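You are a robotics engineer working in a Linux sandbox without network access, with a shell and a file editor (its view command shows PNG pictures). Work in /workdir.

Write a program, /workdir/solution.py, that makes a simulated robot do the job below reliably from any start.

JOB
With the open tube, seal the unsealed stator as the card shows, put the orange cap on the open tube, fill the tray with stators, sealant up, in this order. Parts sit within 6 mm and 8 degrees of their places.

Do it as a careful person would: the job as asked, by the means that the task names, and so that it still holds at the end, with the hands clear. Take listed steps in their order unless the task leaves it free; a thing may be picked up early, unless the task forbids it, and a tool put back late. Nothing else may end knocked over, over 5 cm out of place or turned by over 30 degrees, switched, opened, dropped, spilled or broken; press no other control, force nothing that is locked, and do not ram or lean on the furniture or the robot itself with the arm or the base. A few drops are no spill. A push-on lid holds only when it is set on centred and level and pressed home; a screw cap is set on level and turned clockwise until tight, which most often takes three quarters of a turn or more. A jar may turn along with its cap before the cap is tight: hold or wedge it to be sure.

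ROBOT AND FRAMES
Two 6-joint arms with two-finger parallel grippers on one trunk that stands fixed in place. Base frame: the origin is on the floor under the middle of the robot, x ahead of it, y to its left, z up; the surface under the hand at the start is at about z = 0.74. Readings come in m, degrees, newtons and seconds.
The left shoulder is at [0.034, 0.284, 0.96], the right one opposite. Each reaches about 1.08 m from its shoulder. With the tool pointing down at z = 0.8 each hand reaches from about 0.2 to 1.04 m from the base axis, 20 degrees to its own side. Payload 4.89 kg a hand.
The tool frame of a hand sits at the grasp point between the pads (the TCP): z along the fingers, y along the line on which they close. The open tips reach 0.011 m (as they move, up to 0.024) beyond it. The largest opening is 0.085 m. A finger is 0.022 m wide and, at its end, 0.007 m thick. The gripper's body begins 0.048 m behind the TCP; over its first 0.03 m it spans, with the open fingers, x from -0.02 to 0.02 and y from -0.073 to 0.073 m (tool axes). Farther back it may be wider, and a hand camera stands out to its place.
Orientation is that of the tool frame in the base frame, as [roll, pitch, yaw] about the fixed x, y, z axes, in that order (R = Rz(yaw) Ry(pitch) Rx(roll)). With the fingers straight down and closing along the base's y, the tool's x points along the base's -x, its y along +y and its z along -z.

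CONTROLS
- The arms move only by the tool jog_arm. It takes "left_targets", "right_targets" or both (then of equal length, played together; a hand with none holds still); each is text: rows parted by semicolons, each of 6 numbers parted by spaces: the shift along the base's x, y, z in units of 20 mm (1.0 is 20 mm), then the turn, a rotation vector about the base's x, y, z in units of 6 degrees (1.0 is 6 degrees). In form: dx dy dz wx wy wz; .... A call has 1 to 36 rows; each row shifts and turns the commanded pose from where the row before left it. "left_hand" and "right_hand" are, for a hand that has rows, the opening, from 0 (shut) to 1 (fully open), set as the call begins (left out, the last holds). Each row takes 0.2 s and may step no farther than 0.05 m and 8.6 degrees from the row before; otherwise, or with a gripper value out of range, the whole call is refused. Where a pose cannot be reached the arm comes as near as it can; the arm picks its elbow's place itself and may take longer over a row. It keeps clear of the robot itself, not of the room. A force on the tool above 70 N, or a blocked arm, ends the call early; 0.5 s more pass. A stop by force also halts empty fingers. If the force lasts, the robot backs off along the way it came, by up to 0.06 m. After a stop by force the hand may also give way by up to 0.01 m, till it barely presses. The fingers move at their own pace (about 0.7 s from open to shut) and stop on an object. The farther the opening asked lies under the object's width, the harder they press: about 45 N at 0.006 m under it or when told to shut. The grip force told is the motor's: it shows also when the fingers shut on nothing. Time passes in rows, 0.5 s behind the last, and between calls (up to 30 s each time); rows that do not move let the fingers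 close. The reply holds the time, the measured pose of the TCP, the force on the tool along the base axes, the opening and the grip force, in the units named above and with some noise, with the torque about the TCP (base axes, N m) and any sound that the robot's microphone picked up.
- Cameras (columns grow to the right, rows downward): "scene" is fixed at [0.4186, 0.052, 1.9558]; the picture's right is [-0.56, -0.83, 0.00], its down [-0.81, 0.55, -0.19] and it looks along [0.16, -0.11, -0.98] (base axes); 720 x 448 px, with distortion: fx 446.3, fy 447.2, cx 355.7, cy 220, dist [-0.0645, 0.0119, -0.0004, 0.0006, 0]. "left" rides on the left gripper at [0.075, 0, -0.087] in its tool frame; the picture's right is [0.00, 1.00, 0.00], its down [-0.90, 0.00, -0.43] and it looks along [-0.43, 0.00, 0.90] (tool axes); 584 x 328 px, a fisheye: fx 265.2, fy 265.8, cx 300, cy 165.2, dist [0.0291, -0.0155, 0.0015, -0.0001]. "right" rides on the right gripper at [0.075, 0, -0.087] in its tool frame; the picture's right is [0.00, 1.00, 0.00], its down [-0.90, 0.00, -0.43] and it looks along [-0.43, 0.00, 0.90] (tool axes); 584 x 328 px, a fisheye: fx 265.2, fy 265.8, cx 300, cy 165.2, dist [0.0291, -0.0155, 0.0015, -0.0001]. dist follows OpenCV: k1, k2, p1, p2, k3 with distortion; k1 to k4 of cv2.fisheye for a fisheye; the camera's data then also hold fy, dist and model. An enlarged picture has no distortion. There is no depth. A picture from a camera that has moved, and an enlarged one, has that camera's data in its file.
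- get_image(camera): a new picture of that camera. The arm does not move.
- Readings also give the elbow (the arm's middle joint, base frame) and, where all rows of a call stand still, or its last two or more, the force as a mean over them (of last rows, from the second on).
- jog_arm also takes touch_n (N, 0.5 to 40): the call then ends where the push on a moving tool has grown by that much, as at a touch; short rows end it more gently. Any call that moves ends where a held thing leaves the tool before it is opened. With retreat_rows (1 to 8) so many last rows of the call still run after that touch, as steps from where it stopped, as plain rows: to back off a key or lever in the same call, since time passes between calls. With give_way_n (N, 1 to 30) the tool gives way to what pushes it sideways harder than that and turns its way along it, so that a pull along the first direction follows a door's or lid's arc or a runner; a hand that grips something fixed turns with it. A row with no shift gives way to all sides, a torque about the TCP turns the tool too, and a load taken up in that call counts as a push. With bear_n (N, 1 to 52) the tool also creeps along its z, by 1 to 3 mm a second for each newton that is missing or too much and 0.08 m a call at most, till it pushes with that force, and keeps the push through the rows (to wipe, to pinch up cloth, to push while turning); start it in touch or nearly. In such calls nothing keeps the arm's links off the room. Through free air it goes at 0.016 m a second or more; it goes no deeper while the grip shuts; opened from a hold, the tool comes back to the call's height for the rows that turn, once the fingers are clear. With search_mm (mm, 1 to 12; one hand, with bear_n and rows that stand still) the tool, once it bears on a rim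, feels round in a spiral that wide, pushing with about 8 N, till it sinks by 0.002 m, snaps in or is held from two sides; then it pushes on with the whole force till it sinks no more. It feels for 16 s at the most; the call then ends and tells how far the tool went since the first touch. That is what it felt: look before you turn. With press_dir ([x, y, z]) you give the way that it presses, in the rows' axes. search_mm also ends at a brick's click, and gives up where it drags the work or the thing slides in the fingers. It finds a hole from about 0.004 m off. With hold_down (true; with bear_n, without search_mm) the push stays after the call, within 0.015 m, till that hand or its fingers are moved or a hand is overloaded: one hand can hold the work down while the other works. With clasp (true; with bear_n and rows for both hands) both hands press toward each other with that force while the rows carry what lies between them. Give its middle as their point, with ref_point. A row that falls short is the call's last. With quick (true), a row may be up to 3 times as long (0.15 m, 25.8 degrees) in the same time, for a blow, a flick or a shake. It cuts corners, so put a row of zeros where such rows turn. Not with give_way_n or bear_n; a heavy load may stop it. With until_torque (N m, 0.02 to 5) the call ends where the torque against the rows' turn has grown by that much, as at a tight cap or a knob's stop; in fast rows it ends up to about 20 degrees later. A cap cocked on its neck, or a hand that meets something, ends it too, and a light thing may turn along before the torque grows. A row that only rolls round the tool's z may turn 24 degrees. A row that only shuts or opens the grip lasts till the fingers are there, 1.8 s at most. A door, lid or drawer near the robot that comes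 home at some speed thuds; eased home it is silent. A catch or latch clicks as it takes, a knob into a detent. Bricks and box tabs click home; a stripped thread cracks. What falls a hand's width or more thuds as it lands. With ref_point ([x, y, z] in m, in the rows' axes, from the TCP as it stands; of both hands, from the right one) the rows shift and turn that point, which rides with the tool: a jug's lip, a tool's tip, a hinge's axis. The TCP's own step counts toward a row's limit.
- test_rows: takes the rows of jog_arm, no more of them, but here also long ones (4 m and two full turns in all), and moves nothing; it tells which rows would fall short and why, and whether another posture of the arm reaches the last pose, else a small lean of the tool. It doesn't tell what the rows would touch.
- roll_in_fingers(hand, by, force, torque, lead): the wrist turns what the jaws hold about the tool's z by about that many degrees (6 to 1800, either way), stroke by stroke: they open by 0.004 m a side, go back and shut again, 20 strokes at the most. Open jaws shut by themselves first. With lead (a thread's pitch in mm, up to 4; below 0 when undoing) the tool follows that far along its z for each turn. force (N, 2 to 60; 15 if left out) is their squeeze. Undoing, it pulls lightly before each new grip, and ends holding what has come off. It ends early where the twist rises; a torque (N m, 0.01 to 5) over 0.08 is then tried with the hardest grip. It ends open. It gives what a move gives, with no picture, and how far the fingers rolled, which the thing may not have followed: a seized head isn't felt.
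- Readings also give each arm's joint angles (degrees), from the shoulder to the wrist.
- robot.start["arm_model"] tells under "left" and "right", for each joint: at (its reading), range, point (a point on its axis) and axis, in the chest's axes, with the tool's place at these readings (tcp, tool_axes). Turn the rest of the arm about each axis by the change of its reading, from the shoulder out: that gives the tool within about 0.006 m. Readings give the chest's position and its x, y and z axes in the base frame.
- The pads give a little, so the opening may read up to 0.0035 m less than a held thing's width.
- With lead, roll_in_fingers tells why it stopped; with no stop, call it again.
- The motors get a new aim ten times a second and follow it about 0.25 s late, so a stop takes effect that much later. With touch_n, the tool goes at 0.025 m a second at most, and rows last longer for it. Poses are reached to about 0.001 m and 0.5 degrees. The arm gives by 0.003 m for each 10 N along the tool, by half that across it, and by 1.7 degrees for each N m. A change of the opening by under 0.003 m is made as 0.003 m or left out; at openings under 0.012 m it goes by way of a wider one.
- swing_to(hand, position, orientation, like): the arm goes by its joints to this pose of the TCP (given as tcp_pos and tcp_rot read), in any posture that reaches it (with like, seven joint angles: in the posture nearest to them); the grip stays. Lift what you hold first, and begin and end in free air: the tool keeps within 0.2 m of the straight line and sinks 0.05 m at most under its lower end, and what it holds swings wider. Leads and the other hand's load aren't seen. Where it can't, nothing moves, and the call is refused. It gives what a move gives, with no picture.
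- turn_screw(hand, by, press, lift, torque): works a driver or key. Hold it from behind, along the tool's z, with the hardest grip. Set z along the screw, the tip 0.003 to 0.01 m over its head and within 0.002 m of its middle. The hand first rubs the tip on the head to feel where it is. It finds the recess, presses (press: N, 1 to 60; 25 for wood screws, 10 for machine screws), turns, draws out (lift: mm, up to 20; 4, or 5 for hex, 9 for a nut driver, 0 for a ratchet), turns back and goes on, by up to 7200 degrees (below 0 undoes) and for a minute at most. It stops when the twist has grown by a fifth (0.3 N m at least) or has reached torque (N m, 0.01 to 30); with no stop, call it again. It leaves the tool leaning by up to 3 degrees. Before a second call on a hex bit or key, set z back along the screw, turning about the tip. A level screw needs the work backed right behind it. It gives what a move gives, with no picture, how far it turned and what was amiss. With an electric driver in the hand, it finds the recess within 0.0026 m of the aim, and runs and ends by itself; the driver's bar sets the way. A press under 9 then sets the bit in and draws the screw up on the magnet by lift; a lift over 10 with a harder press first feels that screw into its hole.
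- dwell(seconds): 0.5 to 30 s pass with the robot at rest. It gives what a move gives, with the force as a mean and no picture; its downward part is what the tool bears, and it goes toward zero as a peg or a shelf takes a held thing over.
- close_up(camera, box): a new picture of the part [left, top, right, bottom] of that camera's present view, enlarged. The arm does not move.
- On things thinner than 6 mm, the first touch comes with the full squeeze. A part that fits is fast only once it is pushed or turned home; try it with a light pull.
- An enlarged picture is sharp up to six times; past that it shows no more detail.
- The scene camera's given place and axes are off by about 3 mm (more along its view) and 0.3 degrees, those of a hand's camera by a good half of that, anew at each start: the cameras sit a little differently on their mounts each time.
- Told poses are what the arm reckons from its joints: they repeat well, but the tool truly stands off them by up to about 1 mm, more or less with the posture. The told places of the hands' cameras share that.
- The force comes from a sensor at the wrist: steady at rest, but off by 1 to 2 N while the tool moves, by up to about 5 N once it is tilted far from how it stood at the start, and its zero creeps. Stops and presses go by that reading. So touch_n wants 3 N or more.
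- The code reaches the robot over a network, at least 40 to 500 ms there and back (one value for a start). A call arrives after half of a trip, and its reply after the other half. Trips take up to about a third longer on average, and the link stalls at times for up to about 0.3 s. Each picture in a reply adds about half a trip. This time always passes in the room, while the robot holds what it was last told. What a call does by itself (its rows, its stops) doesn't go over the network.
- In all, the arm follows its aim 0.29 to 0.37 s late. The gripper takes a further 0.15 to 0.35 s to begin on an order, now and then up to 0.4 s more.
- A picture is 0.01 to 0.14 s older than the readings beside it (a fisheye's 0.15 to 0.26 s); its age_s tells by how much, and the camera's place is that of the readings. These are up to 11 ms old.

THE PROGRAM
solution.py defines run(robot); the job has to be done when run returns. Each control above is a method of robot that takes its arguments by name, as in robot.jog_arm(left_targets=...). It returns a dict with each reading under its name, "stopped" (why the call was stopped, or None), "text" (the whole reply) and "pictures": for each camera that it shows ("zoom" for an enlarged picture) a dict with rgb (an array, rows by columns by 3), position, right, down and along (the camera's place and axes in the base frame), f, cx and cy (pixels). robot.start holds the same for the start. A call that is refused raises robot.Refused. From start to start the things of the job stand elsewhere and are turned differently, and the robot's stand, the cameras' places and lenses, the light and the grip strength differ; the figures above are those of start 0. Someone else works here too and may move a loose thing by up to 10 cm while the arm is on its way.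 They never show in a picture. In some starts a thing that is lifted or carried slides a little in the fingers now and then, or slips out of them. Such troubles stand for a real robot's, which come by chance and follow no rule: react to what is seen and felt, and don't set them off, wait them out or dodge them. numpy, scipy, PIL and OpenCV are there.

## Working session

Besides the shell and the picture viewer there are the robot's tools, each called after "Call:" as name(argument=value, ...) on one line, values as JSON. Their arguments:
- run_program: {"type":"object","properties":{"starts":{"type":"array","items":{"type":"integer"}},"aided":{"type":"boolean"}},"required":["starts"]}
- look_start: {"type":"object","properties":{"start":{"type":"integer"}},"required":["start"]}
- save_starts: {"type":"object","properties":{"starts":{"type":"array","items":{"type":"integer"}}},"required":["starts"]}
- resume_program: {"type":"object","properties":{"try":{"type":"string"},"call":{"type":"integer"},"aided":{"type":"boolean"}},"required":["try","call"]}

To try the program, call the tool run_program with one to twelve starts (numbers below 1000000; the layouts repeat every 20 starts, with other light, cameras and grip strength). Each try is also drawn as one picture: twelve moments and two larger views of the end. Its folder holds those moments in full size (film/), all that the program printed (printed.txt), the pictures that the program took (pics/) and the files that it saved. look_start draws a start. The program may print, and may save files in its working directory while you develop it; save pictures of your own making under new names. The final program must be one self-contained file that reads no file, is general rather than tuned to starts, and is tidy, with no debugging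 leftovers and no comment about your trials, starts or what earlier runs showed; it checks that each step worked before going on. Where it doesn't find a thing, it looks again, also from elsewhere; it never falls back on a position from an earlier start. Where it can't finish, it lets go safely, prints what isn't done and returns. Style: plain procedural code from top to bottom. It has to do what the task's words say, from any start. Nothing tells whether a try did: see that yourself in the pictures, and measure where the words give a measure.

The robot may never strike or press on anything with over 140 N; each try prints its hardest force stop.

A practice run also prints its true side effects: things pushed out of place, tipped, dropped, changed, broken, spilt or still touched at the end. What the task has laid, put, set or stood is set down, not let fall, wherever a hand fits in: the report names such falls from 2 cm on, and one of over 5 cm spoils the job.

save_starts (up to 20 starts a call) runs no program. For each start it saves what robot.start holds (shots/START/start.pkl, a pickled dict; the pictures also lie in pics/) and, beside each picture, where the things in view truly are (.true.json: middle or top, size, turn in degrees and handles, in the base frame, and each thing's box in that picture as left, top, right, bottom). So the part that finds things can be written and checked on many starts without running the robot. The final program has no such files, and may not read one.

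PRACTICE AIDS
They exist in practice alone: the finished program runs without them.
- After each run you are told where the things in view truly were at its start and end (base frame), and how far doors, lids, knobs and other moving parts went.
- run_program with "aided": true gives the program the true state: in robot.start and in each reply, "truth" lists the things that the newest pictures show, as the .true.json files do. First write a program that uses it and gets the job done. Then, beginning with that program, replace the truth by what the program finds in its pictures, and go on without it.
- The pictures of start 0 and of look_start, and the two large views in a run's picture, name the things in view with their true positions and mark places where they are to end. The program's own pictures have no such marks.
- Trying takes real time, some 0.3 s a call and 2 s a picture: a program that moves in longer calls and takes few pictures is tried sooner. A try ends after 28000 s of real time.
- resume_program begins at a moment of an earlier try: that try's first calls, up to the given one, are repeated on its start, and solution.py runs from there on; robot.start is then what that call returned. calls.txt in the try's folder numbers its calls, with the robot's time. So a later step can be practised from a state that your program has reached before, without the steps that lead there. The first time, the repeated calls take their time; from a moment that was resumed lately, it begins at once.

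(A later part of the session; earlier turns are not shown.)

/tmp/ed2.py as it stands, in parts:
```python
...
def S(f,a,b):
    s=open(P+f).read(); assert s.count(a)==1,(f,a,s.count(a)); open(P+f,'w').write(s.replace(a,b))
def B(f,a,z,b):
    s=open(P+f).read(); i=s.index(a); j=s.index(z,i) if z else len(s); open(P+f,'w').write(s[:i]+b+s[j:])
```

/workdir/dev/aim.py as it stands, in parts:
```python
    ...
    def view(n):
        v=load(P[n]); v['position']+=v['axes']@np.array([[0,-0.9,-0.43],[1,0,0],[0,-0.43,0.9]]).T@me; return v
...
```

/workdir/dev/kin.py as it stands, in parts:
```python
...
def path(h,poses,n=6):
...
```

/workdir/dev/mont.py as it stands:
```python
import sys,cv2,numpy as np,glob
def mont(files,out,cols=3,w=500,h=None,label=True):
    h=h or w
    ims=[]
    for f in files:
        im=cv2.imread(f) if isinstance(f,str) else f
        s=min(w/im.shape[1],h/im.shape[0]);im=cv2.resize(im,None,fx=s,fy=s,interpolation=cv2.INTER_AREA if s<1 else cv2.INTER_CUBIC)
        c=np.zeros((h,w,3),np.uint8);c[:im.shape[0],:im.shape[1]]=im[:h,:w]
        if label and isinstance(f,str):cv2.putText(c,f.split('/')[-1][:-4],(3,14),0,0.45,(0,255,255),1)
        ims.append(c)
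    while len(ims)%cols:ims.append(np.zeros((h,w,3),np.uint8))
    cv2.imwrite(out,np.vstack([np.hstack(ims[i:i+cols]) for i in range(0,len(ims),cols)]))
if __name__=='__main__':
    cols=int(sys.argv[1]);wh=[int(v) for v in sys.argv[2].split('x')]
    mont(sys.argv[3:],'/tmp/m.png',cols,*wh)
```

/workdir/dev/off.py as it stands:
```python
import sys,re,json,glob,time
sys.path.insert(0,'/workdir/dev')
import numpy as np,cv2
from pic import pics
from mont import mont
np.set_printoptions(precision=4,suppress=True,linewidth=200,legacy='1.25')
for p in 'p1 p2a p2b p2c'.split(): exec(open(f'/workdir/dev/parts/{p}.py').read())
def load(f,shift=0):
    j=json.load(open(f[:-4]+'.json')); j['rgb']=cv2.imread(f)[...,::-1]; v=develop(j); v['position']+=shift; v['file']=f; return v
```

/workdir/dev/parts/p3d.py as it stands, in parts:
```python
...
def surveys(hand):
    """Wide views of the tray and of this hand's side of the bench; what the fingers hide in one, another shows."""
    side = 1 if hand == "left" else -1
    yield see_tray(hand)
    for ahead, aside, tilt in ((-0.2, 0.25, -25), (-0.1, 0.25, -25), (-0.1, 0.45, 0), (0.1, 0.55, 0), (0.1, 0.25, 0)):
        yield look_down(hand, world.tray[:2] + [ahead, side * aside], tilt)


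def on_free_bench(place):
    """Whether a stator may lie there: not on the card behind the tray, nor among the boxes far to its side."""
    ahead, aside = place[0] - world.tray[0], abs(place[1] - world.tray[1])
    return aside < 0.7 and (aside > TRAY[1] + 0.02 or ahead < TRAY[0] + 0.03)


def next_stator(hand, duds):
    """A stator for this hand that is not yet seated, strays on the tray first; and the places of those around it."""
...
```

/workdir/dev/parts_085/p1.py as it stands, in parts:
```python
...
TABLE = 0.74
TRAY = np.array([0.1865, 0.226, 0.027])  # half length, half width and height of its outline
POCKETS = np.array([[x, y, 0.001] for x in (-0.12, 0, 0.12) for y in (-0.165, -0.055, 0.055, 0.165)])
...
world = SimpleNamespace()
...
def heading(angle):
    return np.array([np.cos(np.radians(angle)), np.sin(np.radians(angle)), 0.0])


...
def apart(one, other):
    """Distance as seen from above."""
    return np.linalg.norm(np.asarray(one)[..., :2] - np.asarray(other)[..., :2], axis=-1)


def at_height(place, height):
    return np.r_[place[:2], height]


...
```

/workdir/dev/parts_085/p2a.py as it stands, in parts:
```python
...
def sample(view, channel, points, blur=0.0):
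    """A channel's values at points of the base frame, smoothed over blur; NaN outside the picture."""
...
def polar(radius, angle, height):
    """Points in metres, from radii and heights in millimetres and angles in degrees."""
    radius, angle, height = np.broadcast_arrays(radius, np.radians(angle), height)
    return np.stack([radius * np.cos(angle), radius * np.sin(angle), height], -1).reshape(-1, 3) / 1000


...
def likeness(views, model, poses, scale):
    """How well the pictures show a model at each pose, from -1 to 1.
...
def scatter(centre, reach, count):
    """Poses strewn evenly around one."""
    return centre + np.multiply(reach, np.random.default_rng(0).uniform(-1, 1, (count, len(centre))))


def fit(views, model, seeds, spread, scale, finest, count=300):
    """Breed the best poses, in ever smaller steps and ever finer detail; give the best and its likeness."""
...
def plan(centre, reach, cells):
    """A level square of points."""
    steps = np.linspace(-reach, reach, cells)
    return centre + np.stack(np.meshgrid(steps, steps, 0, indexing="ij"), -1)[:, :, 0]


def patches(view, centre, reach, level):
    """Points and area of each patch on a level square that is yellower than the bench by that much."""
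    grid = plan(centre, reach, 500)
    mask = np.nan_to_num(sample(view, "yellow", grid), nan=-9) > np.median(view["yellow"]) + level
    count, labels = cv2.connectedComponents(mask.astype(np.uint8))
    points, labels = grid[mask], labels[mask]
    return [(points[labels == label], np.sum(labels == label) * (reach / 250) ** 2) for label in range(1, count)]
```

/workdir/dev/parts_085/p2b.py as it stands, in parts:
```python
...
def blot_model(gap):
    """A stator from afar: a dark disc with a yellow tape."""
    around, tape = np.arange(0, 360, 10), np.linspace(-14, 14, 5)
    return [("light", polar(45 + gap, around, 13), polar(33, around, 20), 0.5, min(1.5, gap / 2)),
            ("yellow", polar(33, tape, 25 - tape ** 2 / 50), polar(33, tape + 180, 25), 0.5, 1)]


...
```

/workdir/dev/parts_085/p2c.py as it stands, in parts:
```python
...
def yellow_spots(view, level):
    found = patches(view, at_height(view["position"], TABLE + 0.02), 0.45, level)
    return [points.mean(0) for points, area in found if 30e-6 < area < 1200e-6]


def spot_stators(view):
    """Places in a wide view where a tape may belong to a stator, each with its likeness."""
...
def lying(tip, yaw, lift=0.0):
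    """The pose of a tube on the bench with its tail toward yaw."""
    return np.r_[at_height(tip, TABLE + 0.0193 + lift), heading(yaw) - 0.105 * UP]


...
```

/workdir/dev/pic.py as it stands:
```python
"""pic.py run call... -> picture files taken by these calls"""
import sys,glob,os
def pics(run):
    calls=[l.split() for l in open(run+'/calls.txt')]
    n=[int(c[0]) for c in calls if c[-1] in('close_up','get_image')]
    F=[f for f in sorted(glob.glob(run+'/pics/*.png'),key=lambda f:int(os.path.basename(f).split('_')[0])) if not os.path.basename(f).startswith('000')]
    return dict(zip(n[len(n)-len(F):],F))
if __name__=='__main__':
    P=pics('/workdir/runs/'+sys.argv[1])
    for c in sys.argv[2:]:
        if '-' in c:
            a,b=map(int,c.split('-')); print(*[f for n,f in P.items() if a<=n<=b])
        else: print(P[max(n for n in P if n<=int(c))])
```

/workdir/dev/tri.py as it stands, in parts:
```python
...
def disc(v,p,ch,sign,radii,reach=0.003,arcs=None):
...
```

View /tmp/m.png

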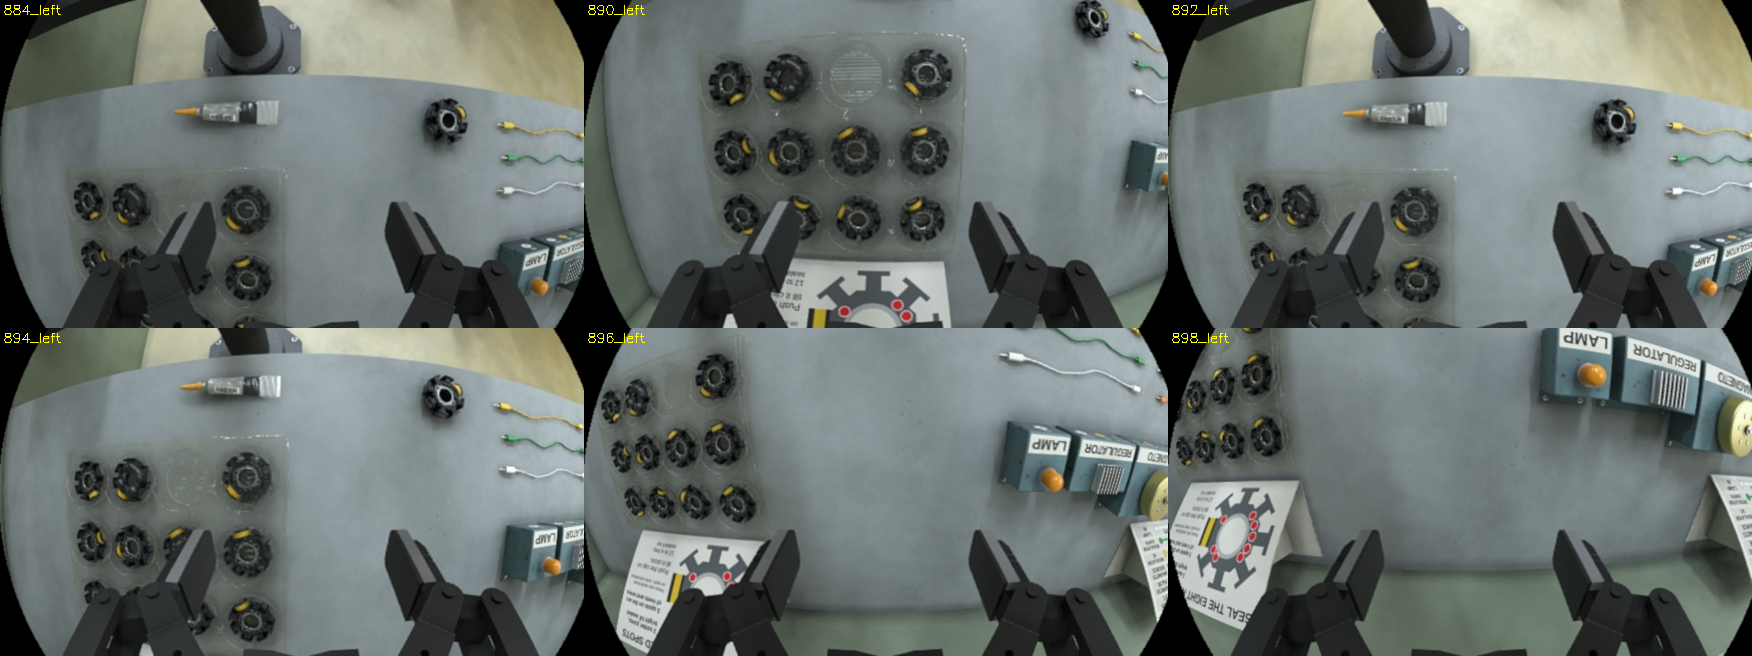

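```bash
cd /workdir && cat > /tmp/disc.py <<'E'
exec(open('/workdir/dev/off.py').read())
import os,pickle
def discs(view, level):
    grid = plan(at_height(view["position"], TABLE + 0.015), 0.45, 300)
    light = np.nan_to_num(sample(view, "light", grid, 0.002), nan=-9)
    mask = light < np.median(view["light"]) - level
    count, labels = cv2.connectedComponents(mask.astype(np.uint8))
    points, labels = grid[mask], labels[mask]
    out=[]
    for l in range(1,count):
        p=points[labels==l]; a=len(p)*0.003**2*1e6
        if 1500<a<15000:
            m=p.mean(0); out.append((m,a,apart(p,m).max()*1000))
    return out
for f in ['runs/085_start173/pics/%d_left.png'%n for n in (884,890,894,896,898)]+['runs/085_start170/pics/%d_left.png'%n for n in (704,706,708,710)]:
    v=load(f)
    for level in (0.4,0.55):
        print(f[-26:],level,[(np.round(m[:2],3).tolist(),int(a),int(r)) for m,a,r in discs(v,level) if m[1]>0.2])
E
python3 /tmp/disc.py
```

```text
start173/pics/884_left.png 0.4 [([0.44, 0.467], 4536, 53)]
start173/pics/884_left.png 0.55 [([0.439, 0.467], 3906, 50)]
start173/pics/890_left.png 0.4 []
start173/pics/890_left.png 0.55 []
start173/pics/894_left.png 0.4 [([0.441, 0.467], 4518, 56), ([0.736, 0.642], 6741, 65)]
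start173/pics/894_left.png 0.55 [([0.441, 0.467], 3690, 57), ([0.732, 0.643], 5769, 60)]
start173/pics/896_left.png 0.4 [([0.734, 0.782], 3006, 80), ([0.736, 0.646], 5463, 66), ([0.801, 0.847], 1719, 58), ([0.993, 0.667], 14040, 149)]
start173/pics/896_left.png 0.55 [([0.733, 0.646], 4401, 64), ([0.736, 0.782], 2502, 78), ([0.994, 0.666], 13356, 147)]
start173/pics/898_left.png 0.4 [([0.787, 0.855], 14994, 153), ([1.137, 0.766], 14013, 149)]
start173/pics/898_left.png 0.55 [([0.783, 0.861], 11673, 154), ([0.761, 0.649], 1845, 80), ([1.136, 0.268], 14580, 149), ([1.137, 0.764], 13158, 147)]
start170/pics/704_left.png 0.4 [([0.588, 0.463], 4572, 54)]
start170/pics/704_left.png 0.55 [([0.587, 0.463], 3897, 54)]
start170/pics/706_left.png 0.4 [([0.588, 0.463], 4338, 54), ([0.788, 0.595], 6003, 66)]
start170/pics/706_left.png 0.55 [([0.588, 0.46], 3411, 56), ([0.785, 0.597], 5130, 61)]
start170/pics/708_left.png 0.4 [([0.788, 0.6], 5850, 68), ([0.787, 0.738], 2880, 80), ([1.046, 0.603], 9765, 107), ([1.051, 0.68], 2826, 96)]
start170/pics/708_left.png 0.55 [([0.786, 0.601], 4806, 65), ([0.791, 0.741], 2385, 58), ([1.047, 0.603], 9342, 106), ([1.052, 0.682], 2430, 94)]
start170/pics/710_left.png 0.4 [([0.843, 0.815], 11439, 157), ([0.796, 0.597], 4203, 76), ([1.152, 0.273], 13455, 162), ([1.138, 0.699], 9369, 103), ([1.145, 0.782], 2691, 96)]
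start170/pics/710_left.png 0.55 [([0.782, 0.72], 2799, 59), ([0.793, 0.592], 2358, 70), ([0.861, 0.864], 6129, 102), ([1.138, 0.245], 9117, 103), ([1.138, 0.7], 8910, 104), ([1.145, 0.781], 2277, 93)]
```

```bash
cd /workdir && cat > /tmp/disc2.py <<'E'
exec(open('/workdir/dev/off.py').read())
import os,pickle
def discs(view, level):
    grid = plan(at_height(view["position"], TABLE + 0.015), 0.45, 300)
    light = np.nan_to_num(sample(view, "light", grid, 0.002), nan=-9)
    mask = light < np.median(view["light"]) - level
    count, labels = cv2.connectedComponents(mask.astype(np.uint8))
    points, labels = grid[mask], labels[mask]
    out=[]
    for l in range(1,count):
        p=points[labels==l]; a=len(p)*0.003**2*1e6
        if 1500<a<12000:
            m=p.mean(0); r=apart(p,m).max()*1000
            if r<90:
                o=np.nanmedian(sample(view,'orange',p[:,None]))-np.median(view['orange'])
                out.append((m,a,r,o))
    return out
def disc_model(gap): return blot_model(gap)[:1]
rows=[]
for d in sorted(glob.glob('runs/08[345]_start*')):
    s=int(d.split('start')[1])%20
    t=json.load(open(sorted(glob.glob(f'shots/{s}/pics/*scene*.true.json')+glob.glob(f'shots/{s}/*scene*.true.json'))[0]))['things']
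    tr=np.array([x for x in t if 'tray' in x['name']][0]['centre'])
    st=np.array([x['centre'] for x in t if 'stator' in x['name'] and 'tray' not in x['name']])
    for f in sorted(glob.glob(d+'/pics/*_left.json')+glob.glob(d+'/pics/*_right.json')):
        j=json.load(open(f))
        if abs(j['position'][2]-1.17)>0.012: continue
        v=load(f[:-5]+'.png')
        for m,a,r,o in discs(v,0.5):
            if np.all(np.abs(m-tr)[:2]<TRAY[:2]): kind='tray'
            else: kind='true' if apart(st,m).min()<0.025 else 'other'
            pose,sc=fit([v],disc_model,np.r_[at_height(m,TABLE),0,0,0],[0.006,0.006,0,0,0,0],0.004,0.004,45)
            rows.append((kind,f,m-tr,a,r,o,sc,apart(st,m).min(),apart(st,pose).min()))
pickle.dump(rows,open('/tmp/disc.pkl','wb'))
for k in ('true','tray','other'):
    A=np.array([r[3:] for r in rows if r[0]==k]); print(k,len(A)); print(np.nanpercentile(A,[0,1,5,50,95,99,100],axis=0))
E
time python3 /tmp/disc2.py
```

```text
true 2538
[[1593.       34.7085   -0.0519    0.3242    0.0001    0.0002]
 [2106.       41.2126   -0.0352    0.383     0.0007    0.0006]
 [2661.3      43.2725   -0.025     0.4512    0.0017    0.0015]
 [4549.5      49.4765   -0.008     0.5579    0.0057    0.0048]
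 [6192.       57.1399    0.01      0.6084    0.0212    0.0198]
 [6728.67     60.7469    0.0185    0.621     0.0236    0.0267]
 [8001.       64.3946    0.0368    0.6353    0.025     0.031 ]]
tray 4154
[[1575.       39.9054   -0.0344    0.1678    0.098     0.1128]
 [2038.77     41.199    -0.0143    0.4719    0.1267    0.119 ]
 [3006.       41.9192   -0.0059    0.4917    0.1347    0.132 ]
 [3942.       45.2212    0.008     0.5428    0.1746    0.1728]
 [5490.       50.6117    0.0205    0.592     0.2819    0.2837]
 [5994.       56.5547    0.0255    0.6062    0.306     0.3072]
 [7875.       77.9318    0.0346    0.6207    0.3602    0.3616]]
other 638
[[1503.       35.2209   -0.236     0.1147    0.025     0.0025]
 [1503.       36.5451   -0.2146    0.1303    0.0253    0.0069]
 [1557.       37.9984   -0.1949    0.1757    0.0263    0.0207]
 [2569.5      58.7843   -0.0127    0.3384    0.1672    0.1659]
 [7588.35     80.4324    0.0258    0.5184    0.3788    0.3864]
 [8941.68     86.5642    0.0318    0.5826    0.4654    0.4788]
 [9423.       88.6767    0.0358    0.6167    0.4827    0.4978]]
real	2m3.040s
user	1m59.036s
sys	0m3.204s
```

```bash
cd /workdir && python3 - <<'E'
import pickle,numpy as np
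np.set_printoptions(precision=3,suppress=True,linewidth=200)
R=pickle.load(open('/tmp/disc.pkl','rb'))
ok=lambda r: 3000<r[3]<7500 and r[4]<60 and r[5]>-0.06
print(sum(ok(r) for r in R if r[0]=='true'),sum(r[0]=='true' for r in R))
O=[r for r in R if r[0]=='other' and ok(r)]
print(len(O))
for r in O: print(r[1][5:],r[2][:2],np.array(r[3:]))
print('--- without colour')
O=[r for r in R if r[0]=='other' and 3000<r[3]<7500 and r[4]<60 and not ok(r)]
for r in O: print(r[1][5:],r[2][:2],np.array(r[3:]))
E
```

```text
2293 2538
51
083_start154/pics/630_right.json [ 0.006 -0.292] [4095.      43.365   -0.017    0.599    0.079    0.079]
083_start161/pics/006_right.json [-0.211  0.328] [3150.      48.367   -0.007    0.562    0.034    0.011]
083_start161/pics/006_right.json [-0.08   0.324] [3537.      46.477    0.009    0.518    0.028    0.01 ]
083_start161/pics/536_left.json [-0.244 -0.072] [3015.      51.417    0.013    0.458    0.028    0.016]
083_start162/pics/520_left.json [0.081 0.776] [3069.      44.019   -0.004    0.297    0.3      0.311]
083_start162/pics/550_left.json [0.08  0.775] [3105.      43.979   -0.004    0.286    0.3      0.31 ]
083_start162/pics/563_left.json [0.082 0.775] [3033.      44.884   -0.007    0.283    0.3      0.309]
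083_start162/pics/626_right.json [-0.104 -0.29 ] [3636.      45.573   -0.013    0.599    0.05     0.05 ]
083_start163/pics/356_left.json [-0.145  0.538] [3510.      53.489   -0.001    0.423    0.028    0.027]
083_start163/pics/417_left.json [-0.126 -0.313] [3681.      49.863   -0.007    0.389    0.026    0.028]
083_start163/pics/432_left.json [-0.126 -0.312] [3564.      49.984   -0.009    0.396    0.027    0.028]
083_start163/pics/436_left.json [-0.126 -0.313] [3546.      49.628   -0.006    0.519    0.027    0.003]
083_start163/pics/452_left.json [-0.126 -0.313] [3744.      50.088   -0.008    0.39     0.027    0.03 ]
083_start163/pics/468_left.json [-0.125 -0.313] [3465.      49.943   -0.009    0.531    0.027    0.003]
083_start163/pics/483_left.json [-0.126 -0.313] [3456.      49.854   -0.007    0.518    0.027    0.003]
083_start163/pics/499_left.json [-0.126 -0.313] [3465.      49.323   -0.009    0.527    0.027    0.003]
083_start163/pics/519_left.json [-0.126 -0.312] [3339.      49.415   -0.009    0.391    0.027    0.03 ]
083_start164/pics/617_right.json [-0.205 -0.045] [3150.      43.002    0.028    0.484    0.043    0.043]
084_start7/pics/023_left.json [0.429 0.203] [3195.      48.573   -0.018    0.332    0.387    0.397]
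085_start166/pics/506_left.json [0.117 0.347] [4662.      44.329   -0.015    0.597    0.1      0.097]
085_start166/pics/532_left.json [0.429 0.175] [3312.      42.695   -0.016    0.324    0.444    0.438]
085_start167/pics/352_left.json [-0.268 -0.274] [3078.      48.015   -0.005    0.377    0.039    0.029]
085_start167/pics/608_right.json [-0.238 -0.225] [5877.      48.548    0.01     0.531    0.093    0.091]
085_start169/pics/512_left.json [0.01  0.382] [4104.      48.803   -0.007    0.576    0.07     0.071]
085_start171/pics/004_right.json [-0.213 -0.461] [3078.      51.737    0.002    0.431    0.033    0.033]
085_start171/pics/006_right.json [-0.215  0.305] [3402.      42.655    0.005    0.525    0.031    0.009]
085_start171/pics/636_right.json [ 0.005 -0.419] [4950.      47.964   -0.013    0.568    0.108    0.101]
085_start171/pics/647_right.json [-0.009 -0.381] [4500.      45.856   -0.012    0.575    0.084    0.084]
085_start172/pics/423_right.json [-0.233 -0.167] [3915.      42.878    0.002    0.559    0.103    0.099]
085_start172/pics/461_left.json [-0.235 -0.169] [5598.      51.137   -0.002    0.565    0.104    0.104]
085_start172/pics/477_left.json [-0.235 -0.169] [5607.      50.717    0.003    0.567    0.104    0.104]
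085_start172/pics/493_left.json [-0.235 -0.169] [5553.      49.873   -0.001    0.585    0.104    0.104]
085_start172/pics/509_left.json [-0.235 -0.17 ] [5598.      49.975    0.001    0.577    0.105    0.104]
085_start172/pics/524_left.json [-0.235 -0.169] [5517.      50.386   -0.004    0.575    0.104    0.103]
085_start172/pics/540_left.json [-0.235 -0.169] [5616.      50.619    0.001    0.572    0.104    0.103]
085_start172/pics/542_left.json [-0.234 -0.167] [5562.      50.332   -0.008    0.501    0.102    0.105]
085_start172/pics/544_left.json [-0.234 -0.167] [5580.      53.3     -0.003    0.491    0.102    0.104]
085_start172/pics/560_left.json [-0.235 -0.17 ] [5580.      50.518   -0.002    0.579    0.104    0.104]
085_start172/pics/562_left.json [-0.234 -0.167] [5526.      50.136   -0.006    0.51     0.102    0.105]
085_start172/pics/564_left.json [-0.234 -0.166] [5544.      52.927   -0.003    0.501    0.102    0.097]
085_start172/pics/579_left.json [-0.235 -0.17 ] [5562.      50.168   -0.001    0.579    0.105    0.104]
085_start172/pics/581_left.json [-0.234 -0.167] [5625.      50.836   -0.007    0.523    0.102    0.105]
085_start172/pics/583_left.json [-0.234 -0.167] [5670.      53.94    -0.007    0.504    0.102    0.104]
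085_start172/pics/672_right.json [-0.232 -0.169] [4428.      46.119    0.006    0.571    0.105    0.101]
085_start172/pics/680_right.json [-0.232 -0.169] [4527.      46.112    0.003    0.56     0.105    0.098]
085_start172/pics/690_right.json [-0.232 -0.168] [4554.      46.042    0.008    0.559    0.105    0.098]
085_start173/pics/685_right.json [-0.101 -0.36 ] [4824.      46.054   -0.022    0.585    0.04     0.038]
085_start175/pics/467_left.json [-0.132  0.32 ] [3717.      49.053   -0.008    0.599    0.034    0.037]
085_start176/pics/432_left.json [0.042 0.325] [4797.      47.23    -0.012    0.617    0.094    0.09 ]
085_start179/pics/520_left.json [-0.23   0.465] [3087.      45.067    0.002    0.504    0.03     0.031]
085_start179/pics/577_left.json [0.437 0.126] [3042.      54.243   -0.02     0.246    0.483    0.498]
--- without colour
084_start1/pics/000_left.json [0.013 0.661] [3249.      57.019   -0.159    0.332    0.201    0.208]
084_start1/pics/020_left.json [0.019 0.797] [3087.      58.229   -0.196    0.132    0.33     0.339]
084_start3/pics/023_left.json [0.027 0.672] [5859.      59.715   -0.18     0.289    0.198    0.18 ]
085_start168/pics/536_left.json [0.022 0.674] [5463.      58.808   -0.189    0.321    0.166    0.172]
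085_start168/pics/553_left.json [0.021 0.673] [5679.      59.111   -0.188    0.319    0.165    0.171]
085_start168/pics/573_left.json [0.021 0.67 ] [4599.      54.613   -0.178    0.29     0.162    0.173]
```

```bash
cd /workdir && python3 - <<'E'
exec(open('/tmp/ed2.py').read())
S('p2a.py','''def patches(view, centre, reach, level):
    """Points and area of each patch on a level square that is yellower than the bench by that much."""
    grid = plan(centre, reach, 500)
    mask = np.nan_to_num(sample(view, "yellow", grid), nan=-9) > np.median(view["yellow"]) + level
''','''def patches(view, centre, reach, level, channel="yellow"):
    """Points and area of each patch on a level square that differs from the bench by that much in a channel."""
    grid = plan(centre, reach, 500)
    mask = np.nan_to_num(sample(view, channel, grid) - np.median(view[channel])) / level > 1
''')
E
grep -n "def blot_model" -A8 dev/parts/p2?.py | head -12; grep -n "def spot_stators" -B6 -A10 dev/parts/p2?.py; grep -n "yellow_spots" dev/parts/*.py
```

```text
dev/parts/p2b.py:5:def blot_model(gap):
dev/parts/p2b.py-6-    """A stator from afar: a dark disc with a yellow tape."""
dev/parts/p2b.py-7-    around, tape = np.arange(0, 360, 10), np.linspace(-14, 14, 5)
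dev/parts/p2b.py-8-    return [("light", polar(45 + gap, around, 13), polar(33, around, 20), 0.5, min(1.5, gap / 2)),
dev/parts/p2b.py-9-            ("yellow", polar(33, tape, 25 - tape ** 2 / 50), polar(33, tape + 180, 25), 0.5, 1)]
dev/parts/p2b.py-10-
dev/parts/p2b.py-11-
dev/parts/p2b.py-12-def on_poles(along, across, height):
dev/parts/p2b.py-13-    """Points on each of the seven poles without tape."""
dev/parts/p2c.py-63-
dev/parts/p2c.py-64-def yellow_spots(view, level):
dev/parts/p2c.py-65-    found = patches(view, at_height(view["position"], TABLE + 0.02), 0.45, level)
dev/parts/p2c.py-66-    return [points.mean(0) for points, area in found if 30e-6 < area < 1200e-6]
dev/parts/p2c.py-67-
dev/parts/p2c.py-68-
dev/parts/p2c.py:69:def spot_stators(view):
dev/parts/p2c.py-70-    """Places in a wide view where a tape may belong to a stator, each with its likeness."""
dev/parts/p2c.py-71-    found = []
dev/parts/p2c.py-72-    for tape in yellow_spots(view, 0.7):
dev/parts/p2c.py-73-        seeds = [np.r_[at_height(tape - 0.033 * heading(yaw), TABLE), yaw, 0, 0] for yaw in range(0, 360, 10)]
dev/parts/p2c.py-74-        pose, score = fit([view], blot_model, seeds, [0.004, 0.004, 0, 8, 0, 0], 0.005, 0.004, 60)
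dev/parts/p2c.py-75-        found.append((pose[:3], score))
dev/parts/p2c.py-76-    return found
dev/parts/p2c.py-77-
dev/parts/p2c.py-78-
dev/parts/p2c.py-79-def lying(tip, yaw, lift=0.0):
dev/parts/p2c.py:64:def yellow_spots(view, level):
dev/parts/p2c.py:72:    for tape in yellow_spots(view, 0.7):
```

```bash
cd /workdir && python3 - <<'E'
exec(open('/tmp/ed2.py').read())
B('p2b.py','def blot_model(gap):','def on_poles','''def disc_model(gap):
    """A stator from afar: a dark disc."""
    around = np.arange(0, 360, 10)
    return [("light", polar(45 + gap, around, 13), polar(33, around, 20), 0.5, min(1.5, gap / 2))]


def blot_model(gap):
    """The disc with its yellow tape."""
    tape = np.linspace(-14, 14, 5)
    return disc_model(gap) + [("yellow", polar(33, tape, 25 - tape ** 2 / 50), polar(33, tape + 180, 25), 0.5, 1)]


''')
B('p2c.py','def yellow_spots(view, level):','def lying(','''def spot_stators(view):
    """Places in a wide view where a tape or a dark patch may belong to a stator, each with its likeness."""
    below, found = at_height(view["position"], TABLE + 0.02), []
    for tape in (points.mean(0) for points, area in patches(view, below, 0.45, 0.7) if 30e-6 < area < 1200e-6):
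        seeds = [np.r_[at_height(tape - 0.033 * heading(yaw), TABLE), yaw, 0, 0] for yaw in range(0, 360, 10)]
        pose, score = fit([view], blot_model, seeds, [0.004, 0.004, 0, 8, 0, 0], 0.005, 0.004, 60)
        found.append((pose[:3], score))
    for dark in (points.mean(0) for points, area in patches(view, below, 0.45, -0.5, "light") if 0.002 < area < 0.008):
        if not any(score > 0.48 and apart(place, dark) < 0.04 for place, score in found):
            seeds = scatter(np.r_[at_height(dark, TABLE), 0, 0, 0], [0.025, 0.025, 0, 0, 0, 0], 200)
            pose, score = fit([view], disc_model, seeds, [0.004, 0.004, 0, 0, 0, 0], 0.005, 0.004, 60)
            found += [(pose[:3], score)] * (score > 0.48)
    return found


''')
S('p2c.py','''            found += [(pose[:3], score)] * (score > 0.48)
''','''            if score > 0.48:
                found.append((pose[:3], score))
''')
S('p3d.py','''    for ahead, aside, tilt in ((-0.2, 0.25, -25), (-0.1, 0.25, -25), (-0.1, 0.45, 0), (0.1, 0.55, 0), (0.1, 0.25, 0)):
''','''    for ahead, aside, tilt in ((-0.15, 0.3, -25), (-0.2, 0.5, -25), (-0.1, 0.45, 0), (0.1, 0.55, 0), (0.1, 0.25, 0)):
''')
E
cat > /tmp/disc3.py <<'E'
exec(open('/workdir/dev/off.py').read())
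import os,pickle,sys
rows=[]
for d in sorted(glob.glob('runs/08[345]_start*'))[int(sys.argv[1])::2]:
    s=int(d.split('start')[1])%20
    t=json.load(open(sorted(glob.glob(f'shots/{s}/pics/*scene*.true.json')+glob.glob(f'shots/{s}/*scene*.true.json'))[0]))['things']
    tr=np.array([x for x in t if 'tray' in x['name']][0]['centre'])
    st=np.array([x['centre'] for x in t if 'stator' in x['name'] and 'tray' not in x['name']])
    for f in sorted(glob.glob(d+'/pics/*_left.json')+glob.glob(d+'/pics/*_right.json')):
        j=json.load(open(f))
        if abs(j['position'][2]-1.17)>0.012: continue
        v=load(f[:-5]+'.png'); t0=time.time()
        below=at_height(v["position"], TABLE + 0.02)
        for dark in (points.mean(0) for points, area in patches(v, below, 0.45, -0.5, "light") if 0.002 < area < 0.008):
            seeds = scatter(np.r_[at_height(dark, TABLE), 0, 0, 0], [0.025, 0.025, 0, 0, 0, 0], 200)
            pose, score = fit([v], disc_model, seeds, [0.004, 0.004, 0, 0, 0, 0], 0.005, 0.004, 60)
            m=pose[:3]
            if np.all(np.abs(m-tr)[:2]<TRAY[:2]): kind='tray'; dd=apart(POCKETS+tr,m).min()
            else: dd=apart(st,m).min(); kind='true' if dd<0.02 else 'other'
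            rows.append((kind,f,m-tr,score,dd))
pickle.dump(rows,open(f'/tmp/disc{sys.argv[1]}.pkl','wb'))
E
time (OMP_NUM_THREADS=1 python3 /tmp/disc3.py 0 & OMP_NUM_THREADS=1 python3 /tmp/disc3.py 1; wait); python3 - <<'E'
import pickle,numpy as np
np.set_printoptions(precision=3,suppress=True,linewidth=200)
R=pickle.load(open('/tmp/disc0.pkl','rb'))+pickle.load(open('/tmp/disc1.pkl','rb'))
for k in ('true','tray','other'):
    A=np.array([r[3:] for r in R if r[0]==k]); print(k,len(A)); print(np.percentile(A,[0,1,5,50,95,99,100],axis=0).T)
for r in R:
    if r[3]>0.42 and (r[0]=='other' or r[0]=='tray' and r[4]>0.02): print(r[0],r[1][5:],r[2][:2],np.array(r[3:]))
E
```

```text
true 2993
[[0.261 0.32  0.36  0.547 0.608 0.621 0.635]
 [0.    0.001 0.001 0.005 0.015 0.019 0.02 ]]
tray 4215
[[0.104 0.361 0.488 0.543 0.592 0.606 0.621]
 [0.    0.001 0.002 0.006 0.012 0.016 0.077]]
other 1008
[[0.088 0.104 0.118 0.288 0.483 0.577 0.617]
 [0.02  0.021 0.023 0.198 0.407 0.497 0.558]]
other 083_start154/pics/004_right.json [-0.229 -0.447] [0.453 0.032]
other 083_start154/pics/243_left.json [-0.221  0.524] [0.448 0.023]
other 083_start154/pics/387_left.json [-0.203  0.529] [0.436 0.024]
other 083_start154/pics/428_left.json [-0.203  0.529] [0.448 0.024]
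other 083_start154/pics/488_left.json [-0.203  0.53 ] [0.429 0.024]
other 083_start154/pics/496_left.json [-0.213  0.525] [0.475 0.023]
other 083_start154/pics/511_left.json [-0.21   0.526] [0.476 0.023]
other 083_start154/pics/527_left.json [-0.213  0.526] [0.47  0.022]
other 083_start154/pics/543_left.json [-0.21   0.526] [0.472 0.023]
other 083_start154/pics/558_left.json [-0.213  0.527] [0.476 0.021]
other 083_start154/pics/576_left.json [-0.213  0.526] [0.477 0.022]
other 083_start154/pics/597_left.json [-0.253 -0.034] [0.444 0.023]
other 083_start154/pics/630_right.json [ 0.006 -0.297] [0.599 0.079]
other 083_start156/pics/496_left.json [-0.249 -0.026] [0.466 0.024]
other 083_start156/pics/516_left.json [-0.249 -0.027] [0.471 0.024]
other 083_start156/pics/530_left.json [-0.25  -0.027] [0.469 0.023]
other 083_start158/pics/486_left.json [-0.401  0.279] [0.471 0.123]
other 083_start158/pics/506_left.json [-0.398  0.28 ] [0.479 0.121]
other 083_start158/pics/594_right.json [-0.257 -0.048] [0.546 0.026]
other 083_start158/pics/662_left.json [-0.401  0.279] [0.474 0.123]
other 083_start158/pics/722_left.json [-0.399  0.279] [0.474 0.121]
other 083_start160/pics/448_left.json [-0.235  0.401] [0.421 0.027]
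other 083_start160/pics/463_left.json [-0.235  0.401] [0.424 0.027]
other 083_start160/pics/497_left.json [-0.384  0.254] [0.492 0.195]
other 083_start160/pics/499_left.json [-0.249 -0.046] [0.429 0.024]
other 083_start160/pics/519_left.json [-0.248 -0.047] [0.428 0.024]
other 083_start160/pics/589_right.json [-0.257 -0.083] [0.524 0.027]
other 083_start162/pics/378_right.json [-0.201  0.257] [0.452 0.042]
other 083_start162/pics/456_left.json [-0.152  0.286] [0.565 0.068]
other 083_start162/pics/520_left.json [-0.24  -0.058] [0.475 0.026]
other 083_start162/pics/531_left.json [-0.237 -0.064] [0.471 0.026]
other 083_start162/pics/563_left.json [-0.24  -0.059] [0.472 0.025]
other 083_start162/pics/626_right.json [-0.106 -0.29 ] [0.599 0.05 ]
other 083_start164/pics/004_right.json [-0.225  0.291] [0.488 0.022]
other 083_start164/pics/006_right.json [-0.269  0.423] [0.462 0.024]
other 083_start164/pics/429_left.json [0.061 0.486] [0.548 0.021]
other 083_start164/pics/520_left.json [-0.231 -0.033] [0.482 0.024]
other 083_start164/pics/617_right.json [-0.205 -0.044] [0.484 0.043]
other 084_start1/pics/006_right.json [-0.077  0.33 ] [0.488 0.023]
other 084_start1/pics/015_left.json [-0.371  0.198] [0.461 0.219]
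other 084_start1/pics/020_left.json [0.106 0.974] [0.439 0.497]
other 084_start1/pics/027_right.json [-0.077  0.33 ] [0.488 0.023]
other 084_start1/pics/032_right.json [-0.367 -0.091] [0.473 0.112]
other 084_start16/pics/008_left.json [-0.242  0.448] [0.496 0.03 ]
other 084_start16/pics/013_left.json [-0.372  0.184] [0.473 0.169]
other 084_start16/pics/029_right.json [-0.372 -0.069] [0.452 0.107]
other 084_start2/pics/013_left.json [-0.372  0.15 ] [0.443 0.211]
other 084_start2/pics/029_right.json [-0.371 -0.128] [0.441 0.124]
other 084_start4/pics/004_right.json [-0.002  0.313] [0.453 0.027]
other 084_start4/pics/010_left.json [-0.085  0.511] [0.455 0.028]
other 084_start4/pics/015_left.json [-0.372  0.162] [0.458 0.201]
other 084_start4/pics/032_right.json [-0.368 -0.089] [0.447 0.127]
other 085_start166/pics/506_left.json [-0.373  0.139] [0.434 0.202]
other 085_start166/pics/506_left.json [0.114 0.345] [0.597 0.097]
other 085_start166/pics/526_left.json [-0.372  0.139] [0.435 0.202]
other 085_start168/pics/006_right.json [-0.186  0.297] [0.465 0.025]
other 085_start168/pics/536_left.json [-0.375  0.134] [0.423 0.2  ]
other 085_start170/pics/004_right.json [-0.261 -0.5  ] [0.479 0.027]
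other 085_start170/pics/379_right.json [-0.244  0.27 ] [0.432 0.052]
other 085_start170/pics/471_left.json [-0.372  0.18 ] [0.43  0.176]
other 085_start170/pics/491_left.json [-0.372  0.179] [0.427 0.176]
other 085_start170/pics/511_left.json [-0.37   0.179] [0.423 0.175]
other 085_start170/pics/528_left.json [-0.372  0.178] [0.425 0.177]
other 085_start170/pics/649_right.json [-0.37  -0.114] [0.452 0.12 ]
other 085_start170/pics/660_right.json [-0.373 -0.112] [0.46  0.121]
other 085_start170/pics/674_right.json [-0.373 -0.112] [0.468 0.121]
other 085_start170/pics/706_left.json [-0.373  0.178] [0.434 0.177]
other 085_start170/pics/710_left.json [0.11  0.978] [0.431 0.491]
other 085_start170/pics/725_left.json [-0.372  0.179] [0.428 0.176]
other 085_start170/pics/729_left.json [0.109 0.978] [0.43  0.491]
other 085_start170/pics/741_left.json [-0.373  0.179] [0.432 0.177]
other 085_start170/pics/765_right.json [-0.372 -0.114] [0.459 0.121]
other 085_start170/pics/775_right.json [-0.372 -0.113] [0.463 0.121]
other 085_start170/pics/791_right.json [-0.372 -0.113] [0.46  0.121]
other 085_start170/pics/823_left.json [-0.372  0.178] [0.43  0.177]
other 085_start170/pics/842_left.json [-0.373  0.179] [0.433 0.177]
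other 085_start170/pics/858_left.json [-0.372  0.178] [0.427 0.177]
other 085_start170/pics/879_right.json [-0.371 -0.114] [0.462 0.121]
other 085_start170/pics/890_right.json [-0.371 -0.114] [0.465 0.121]
other 085_start170/pics/908_right.json [-0.371 -0.113] [0.461 0.12 ]
other 085_start172/pics/423_right.json [-0.234 -0.163] [0.559 0.099]
other 085_start172/pics/461_left.json [-0.237  0.502] [0.49  0.025]
other 085_start172/pics/461_left.json [-0.239 -0.17 ] [0.565 0.104]
other 085_start172/pics/477_left.json [-0.239  0.499] [0.497 0.026]
other 085_start172/pics/477_left.json [-0.238 -0.171] [0.567 0.104]
other 085_start172/pics/477_left.json [-0.224  0.331] [0.425 0.026]
other 085_start172/pics/493_left.json [-0.24  0.5 ] [0.499 0.025]
other 085_start172/pics/493_left.json [-0.239 -0.171] [0.585 0.104]
other 085_start172/pics/509_left.json [-0.237  0.502] [0.497 0.025]
other 085_start172/pics/509_left.json [-0.239 -0.171] [0.577 0.104]
other 085_start172/pics/524_left.json [-0.239 -0.17 ] [0.575 0.103]
other 085_start172/pics/540_left.json [-0.239 -0.17 ] [0.572 0.103]
other 085_start172/pics/542_left.json [-0.238 -0.171] [0.501 0.105]
other 085_start172/pics/544_left.json [-0.37  0.19] [0.489 0.193]
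other 085_start172/pics/544_left.json [-0.24  -0.171] [0.491 0.104]
other 085_start172/pics/560_left.json [-0.239 -0.171] [0.579 0.104]
other 085_start172/pics/562_left.json [-0.237 -0.171] [0.51  0.105]
other 085_start172/pics/564_left.json [-0.372  0.191] [0.496 0.194]
other 085_start172/pics/564_left.json [-0.231 -0.159] [0.501 0.097]
other 085_start172/pics/579_left.json [-0.239 -0.171] [0.579 0.104]
other 085_start172/pics/581_left.json [-0.237 -0.171] [0.523 0.105]
other 085_start172/pics/583_left.json [-0.369  0.19 ] [0.476 0.193]
other 085_start172/pics/583_left.json [-0.232 -0.159] [0.499 0.097]
other 085_start172/pics/672_right.json [-0.241 -0.168] [0.571 0.101]
other 085_start172/pics/680_right.json [-0.235 -0.163] [0.56  0.098]
other 085_start172/pics/690_right.json [-0.235 -0.163] [0.559 0.098]
other 085_start175/pics/467_left.json [-0.131  0.324] [0.599 0.037]
other 085_start175/pics/536_left.json [-0.367  0.17 ] [0.452 0.213]
other 085_start175/pics/555_left.json [-0.37  0.17] [0.444 0.215]
other 085_start178/pics/333_left.json [-0.116 -0.307] [0.422 0.022]
other 085_start178/pics/464_left.json [-0.377  0.224] [0.482 0.123]
other 085_start178/pics/483_left.json [-0.379  0.223] [0.483 0.125]
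other 085_start178/pics/505_left.json [-0.374  0.223] [0.492 0.121]
other 083_start155/pics/453_left.json [-0.25   0.402] [0.426 0.081]
other 083_start157/pics/480_left.json [-0.253 -0.006] [0.5   0.023]
other 083_start157/pics/499_left.json [-0.253 -0.007] [0.494 0.023]
other 083_start157/pics/569_right.json [-0.259 -0.039] [0.502 0.028]
other 083_start159/pics/423_right.json [-0.167  0.258] [0.44  0.061]
other 083_start161/pics/499_left.json [-0.397  0.258] [0.465 0.201]
other 083_start161/pics/517_left.json [-0.399  0.257] [0.463 0.204]
other 083_start161/pics/534_left.json [-0.397  0.258] [0.456 0.202]
other 083_start163/pics/417_left.json [-0.131  0.543] [0.43  0.027]
other 083_start163/pics/432_left.json [-0.132  0.543] [0.421 0.027]
other 083_start163/pics/468_left.json [-0.131  0.543] [0.427 0.027]
other 083_start165/pics/364_right.json [-0.165  0.298] [0.443 0.05 ]
other 083_start165/pics/401_left.json [-0.242  0.319] [0.426 0.029]
other 083_start165/pics/417_left.json [-0.246  0.32 ] [0.464 0.024]
other 083_start165/pics/427_left.json [-0.246  0.32 ] [0.467 0.024]
other 083_start165/pics/427_left.json [-0.138  0.333] [0.607 0.026]
other 083_start165/pics/443_left.json [-0.247  0.321] [0.467 0.023]
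other 083_start165/pics/459_left.json [-0.245  0.32 ] [0.461 0.025]
other 083_start165/pics/475_left.json [-0.245  0.319] [0.457 0.026]
other 083_start165/pics/490_left.json [-0.247  0.32 ] [0.463 0.023]
other 083_start165/pics/512_left.json [-0.     0.683] [0.433 0.187]
other 084_start158/pics/015_left.json [-0.377  0.224] [0.477 0.123]
other 084_start158/pics/031_right.json [-0.372 -0.074] [0.461 0.106]
other 084_start19/pics/008_left.json [-0.234  0.465] [0.494 0.028]
other 084_start19/pics/013_left.json [-0.372  0.14 ] [0.447 0.229]
other 084_start19/pics/029_right.json [-0.373 -0.114] [0.463 0.116]
other 084_start3/pics/015_left.json [-0.372  0.176] [0.445 0.224]
other 084_start3/pics/020_left.json [0.11  0.966] [0.434 0.474]
other 084_start3/pics/032_right.json [-0.369 -0.116] [0.454 0.104]
other 084_start7/pics/015_left.json [-0.371  0.182] [0.453 0.159]
other 085_start167/pics/004_right.json [-0.216 -0.466] [0.479 0.03 ]
other 085_start167/pics/513_left.json [-0.366  0.183] [0.462 0.156]
other 085_start167/pics/608_right.json [-0.241 -0.226] [0.531 0.091]
other 085_start169/pics/000_right.json [-0.289  0.274] [0.47  0.027]
other 085_start169/pics/000_right.json [0.064 0.278] [0.443 0.033]
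other 085_start169/pics/006_right.json [-0.145  0.337] [0.466 0.03 ]
other 085_start169/pics/366_left.json [-0.166  0.525] [0.444 0.028]
other 085_start169/pics/407_left.json [-0.167  0.524] [0.447 0.028]
other 085_start169/pics/512_left.json [0.007 0.385] [0.576 0.071]
other 085_start169/pics/574_left.json [-0.375  0.195] [0.437 0.133]
other 085_start169/pics/586_left.json [-0.373  0.195] [0.448 0.132]
other 085_start169/pics/606_left.json [-0.374  0.196] [0.441 0.131]
other 085_start171/pics/004_right.json [-0.202 -0.47 ] [0.431 0.033]
other 085_start171/pics/431_left.json [-0.246  0.44 ] [0.434 0.03 ]
other 085_start171/pics/431_left.json [-0.208  0.314] [0.447 0.03 ]
other 085_start171/pics/446_left.json [-0.246  0.441] [0.435 0.029]
other 085_start171/pics/446_left.json [-0.209  0.314] [0.448 0.03 ]
other 085_start171/pics/462_left.json [-0.245  0.442] [0.45  0.029]
other 085_start171/pics/478_left.json [-0.246  0.44 ] [0.436 0.03 ]
other 085_start171/pics/494_left.json [-0.247  0.437] [0.43  0.031]
other 085_start171/pics/515_left.json [-0.372  0.169] [0.455 0.204]
other 085_start171/pics/543_left.json [-0.373  0.169] [0.454 0.205]
other 085_start171/pics/558_left.json [-0.372  0.169] [0.454 0.204]
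other 085_start171/pics/636_right.json [-0.001 -0.417] [0.568 0.101]
other 085_start171/pics/647_right.json [-0.008 -0.382] [0.575 0.084]
other 085_start173/pics/000_right.json [-0.242  0.283] [0.447 0.029]
other 085_start173/pics/000_right.json [0.04  0.283] [0.47  0.032]
other 085_start173/pics/471_right.json [-0.222  0.257] [0.463 0.061]
other 085_start173/pics/603_left.json [-0.375  0.149] [0.433 0.199]
other 085_start173/pics/618_left.json [-0.375  0.149] [0.431 0.198]
other 085_start173/pics/685_right.json [-0.098 -0.358] [0.585 0.038]
other 085_start173/pics/737_right.json [-0.37 -0.13] [0.46  0.125]
other 085_start173/pics/777_left.json [-0.375  0.148] [0.431 0.2  ]
other 085_start173/pics/792_left.json [-0.375  0.149] [0.432 0.199]
other 085_start173/pics/808_left.json [-0.375  0.149] [0.432 0.199]
other 085_start173/pics/821_right.json [-0.37  -0.129] [0.459 0.124]
other 085_start173/pics/853_left.json [-0.375  0.149] [0.431 0.199]
other 085_start173/pics/869_left.json [-0.372  0.15 ] [0.434 0.196]
other 085_start173/pics/894_left.json [-0.373  0.149] [0.445 0.197]
other 085_start173/pics/907_right.json [-0.369 -0.129] [0.457 0.123]
other 085_start176/pics/006_right.json [-0.242 -0.444] [0.429 0.029]
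other 085_start176/pics/432_left.json [0.037 0.326] [0.617 0.09 ]
other 085_start176/pics/518_left.json [-0.371  0.185] [0.466 0.168]
other 085_start176/pics/537_left.json [-0.371  0.186] [0.467 0.167]
other 085_start176/pics/547_right.json [-0.243 -0.444] [0.427 0.028]
other 085_start176/pics/562_right.json [-0.242 -0.443] [0.433 0.029]
other 085_start176/pics/578_right.json [-0.242 -0.444] [0.437 0.029]
other 085_start176/pics/594_right.json [-0.242 -0.444] [0.432 0.028]
other 085_start176/pics/609_right.json [-0.242 -0.444] [0.446 0.028]
other 085_start179/pics/573_left.json [-0.367  0.137] [0.448 0.229]
other 085_start179/pics/668_right.json [-0.367 -0.114] [0.459 0.11 ]
other 085_start179/pics/679_right.json [-0.368 -0.114] [0.456 0.111]
real	1m15.982s
user	2m16.542s
sys	0m5.401s
```

```bash
cd /workdir && python3 - <<'E'
exec(open('/tmp/ed2.py').read())
S('p2c.py','''            if score > 0.48:
                found.append((pose[:3], score))
''','''            if score > 0.53:
                found.append((pose[:3], score))
''')
B('p3d.py','def on_free_bench(place):','def next_stator(hand, duds):','''def on_free_bench(place):
    """Whether a stator may lie there: not off the edge, on the card behind the tray or among the boxes far aside."""
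    ahead, aside = place[0] - world.tray[0], abs(place[1] - world.tray[1])
    return ahead > -0.35 and aside < 0.7 and (aside > TRAY[1] + 0.02 or ahead < TRAY[0] + 0.03)


''')
E
ls runs/085_start172/pics/*.png | xargs -n1 basename | sed 's/.png//' | head -230 | tr '\n' ' '; python3 - <<'E'
exec(open('/workdir/dev/off.py').read())
import os
for f in sorted(glob.glob('runs/085_start172/pics/*.png')):
    n=int(os.path.basename(f)[:3])
    if n<430 and 'zoom' not in f: print(f[-14:], np.round(json.load(open(f[:-4]+'.json'))['position'],2))
E
```

```text
000_left 000_right 000_scene 004_right 006_right 009_right 011_zoom 014_zoom 017_zoom 020_zoom 025_zoom 028_zoom 031_zoom 035_right 038_zoom 042_zoom 045_zoom 048_zoom 052_zoom 053_zoom 060_left 063_zoom 065_zoom 069_zoom 072_zoom 076_zoom 082_zoom 083_zoom 085_zoom 086_zoom 092_zoom 095_zoom 103_zoom 104_zoom 106_zoom 107_zoom 115_zoom 117_zoom 122_zoom 124_zoom 127_zoom 131_zoom 134_zoom 140_zoom 141_zoom 143_zoom 144_zoom 153_zoom 155_zoom 159_zoom 163_zoom 166_zoom 172_zoom 173_zoom 175_zoom 176_zoom 184_zoom 186_zoom 190_zoom 192_zoom 196_zoom 199_zoom 202_zoom 208_zoom 209_zoom 211_zoom 212_zoom 220_zoom 223_zoom 227_zoom 229_zoom 232_zoom 235_zoom 241_zoom 242_zoom 244_zoom 245_zoom 257_zoom 259_zoom 263_zoom 267_zoom 270_zoom 275_zoom 276_zoom 278_zoom 279_zoom 291_zoom 293_zoom 297_zoom 301_zoom 304_zoom 307_zoom 314_zoom 315_zoom 318_zoom 319_zoom 327_zoom 329_zoom 333_zoom 336_zoom 339_zoom 342_zoom 345_zoom 348_zoom 356_zoom 357_zoom 359_zoom 360_zoom 371_zoom 373_zoom 384_left 387_zoom 389_zoom 392_zoom 409_zoom 410_zoom 412_zoom 413_zoom 414_zoom 416_right 418_zoom 423_right 426_zoom 434_zoom 435_zoom 441_zoom 461_left 464_zoom 470_zoom 475_zoom 477_left 479_zoom 486_zoom 491_zoom 493_left 495_zoom 501_zoom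 507_zoom 509_left 511_zoom 517_zoom 522_zoom 524_left 526_zoom 533_zoom 538_zoom 540_left 542_left 544_left 546_zoom 553_zoom 558_zoom 560_left 562_left 564_left 566_left 568_left 570_left 572_zoom 574_zoom 576_zoom 579_left 581_left 583_left 585_left 587_left 589_left 592_right 594_zoom 600_zoom 605_zoom 608_right 610_zoom 616_zoom 621_zoom 623_right 625_zoom 631_zoom 637_zoom 639_right 641_zoom 647_zoom 652_zoom 654_right 656_zoom 663_zoom 668_zoom 670_right 672_right 674_zoom 676_zoom 678_right 680_right 682_zoom 684_zoom 686_zoom 688_right 690_right 692_zoom 699_zoom 704_zoom 708_left 709_zoom 710_zoom 711_zoom 712_zoom 713_zoom 714_zoom 717_right 718_zoom 719_zoom 720_zoom 721_zoom 722_zoom 723_zoom s/000_left.png [0.47 0.15 1.17]
/000_right.png [ 0.48 -0.26  1.13]
/000_scene.png [0.26 0.79 1.95]
/004_right.png [ 0.57 -0.16  1.17]
/006_right.png [ 0.63 -0.23  1.17]
/009_right.png [ 0.48 -0.13  1.17]
/035_right.png [ 0.48 -0.2   1.17]
s/060_left.png [ 0.48 -0.03  1.17]
s/384_left.png [0.48 0.   1.17]
/416_right.png [ 0.48 -0.33  1.17]
/423_right.png [ 0.46 -0.3   1.17]
```

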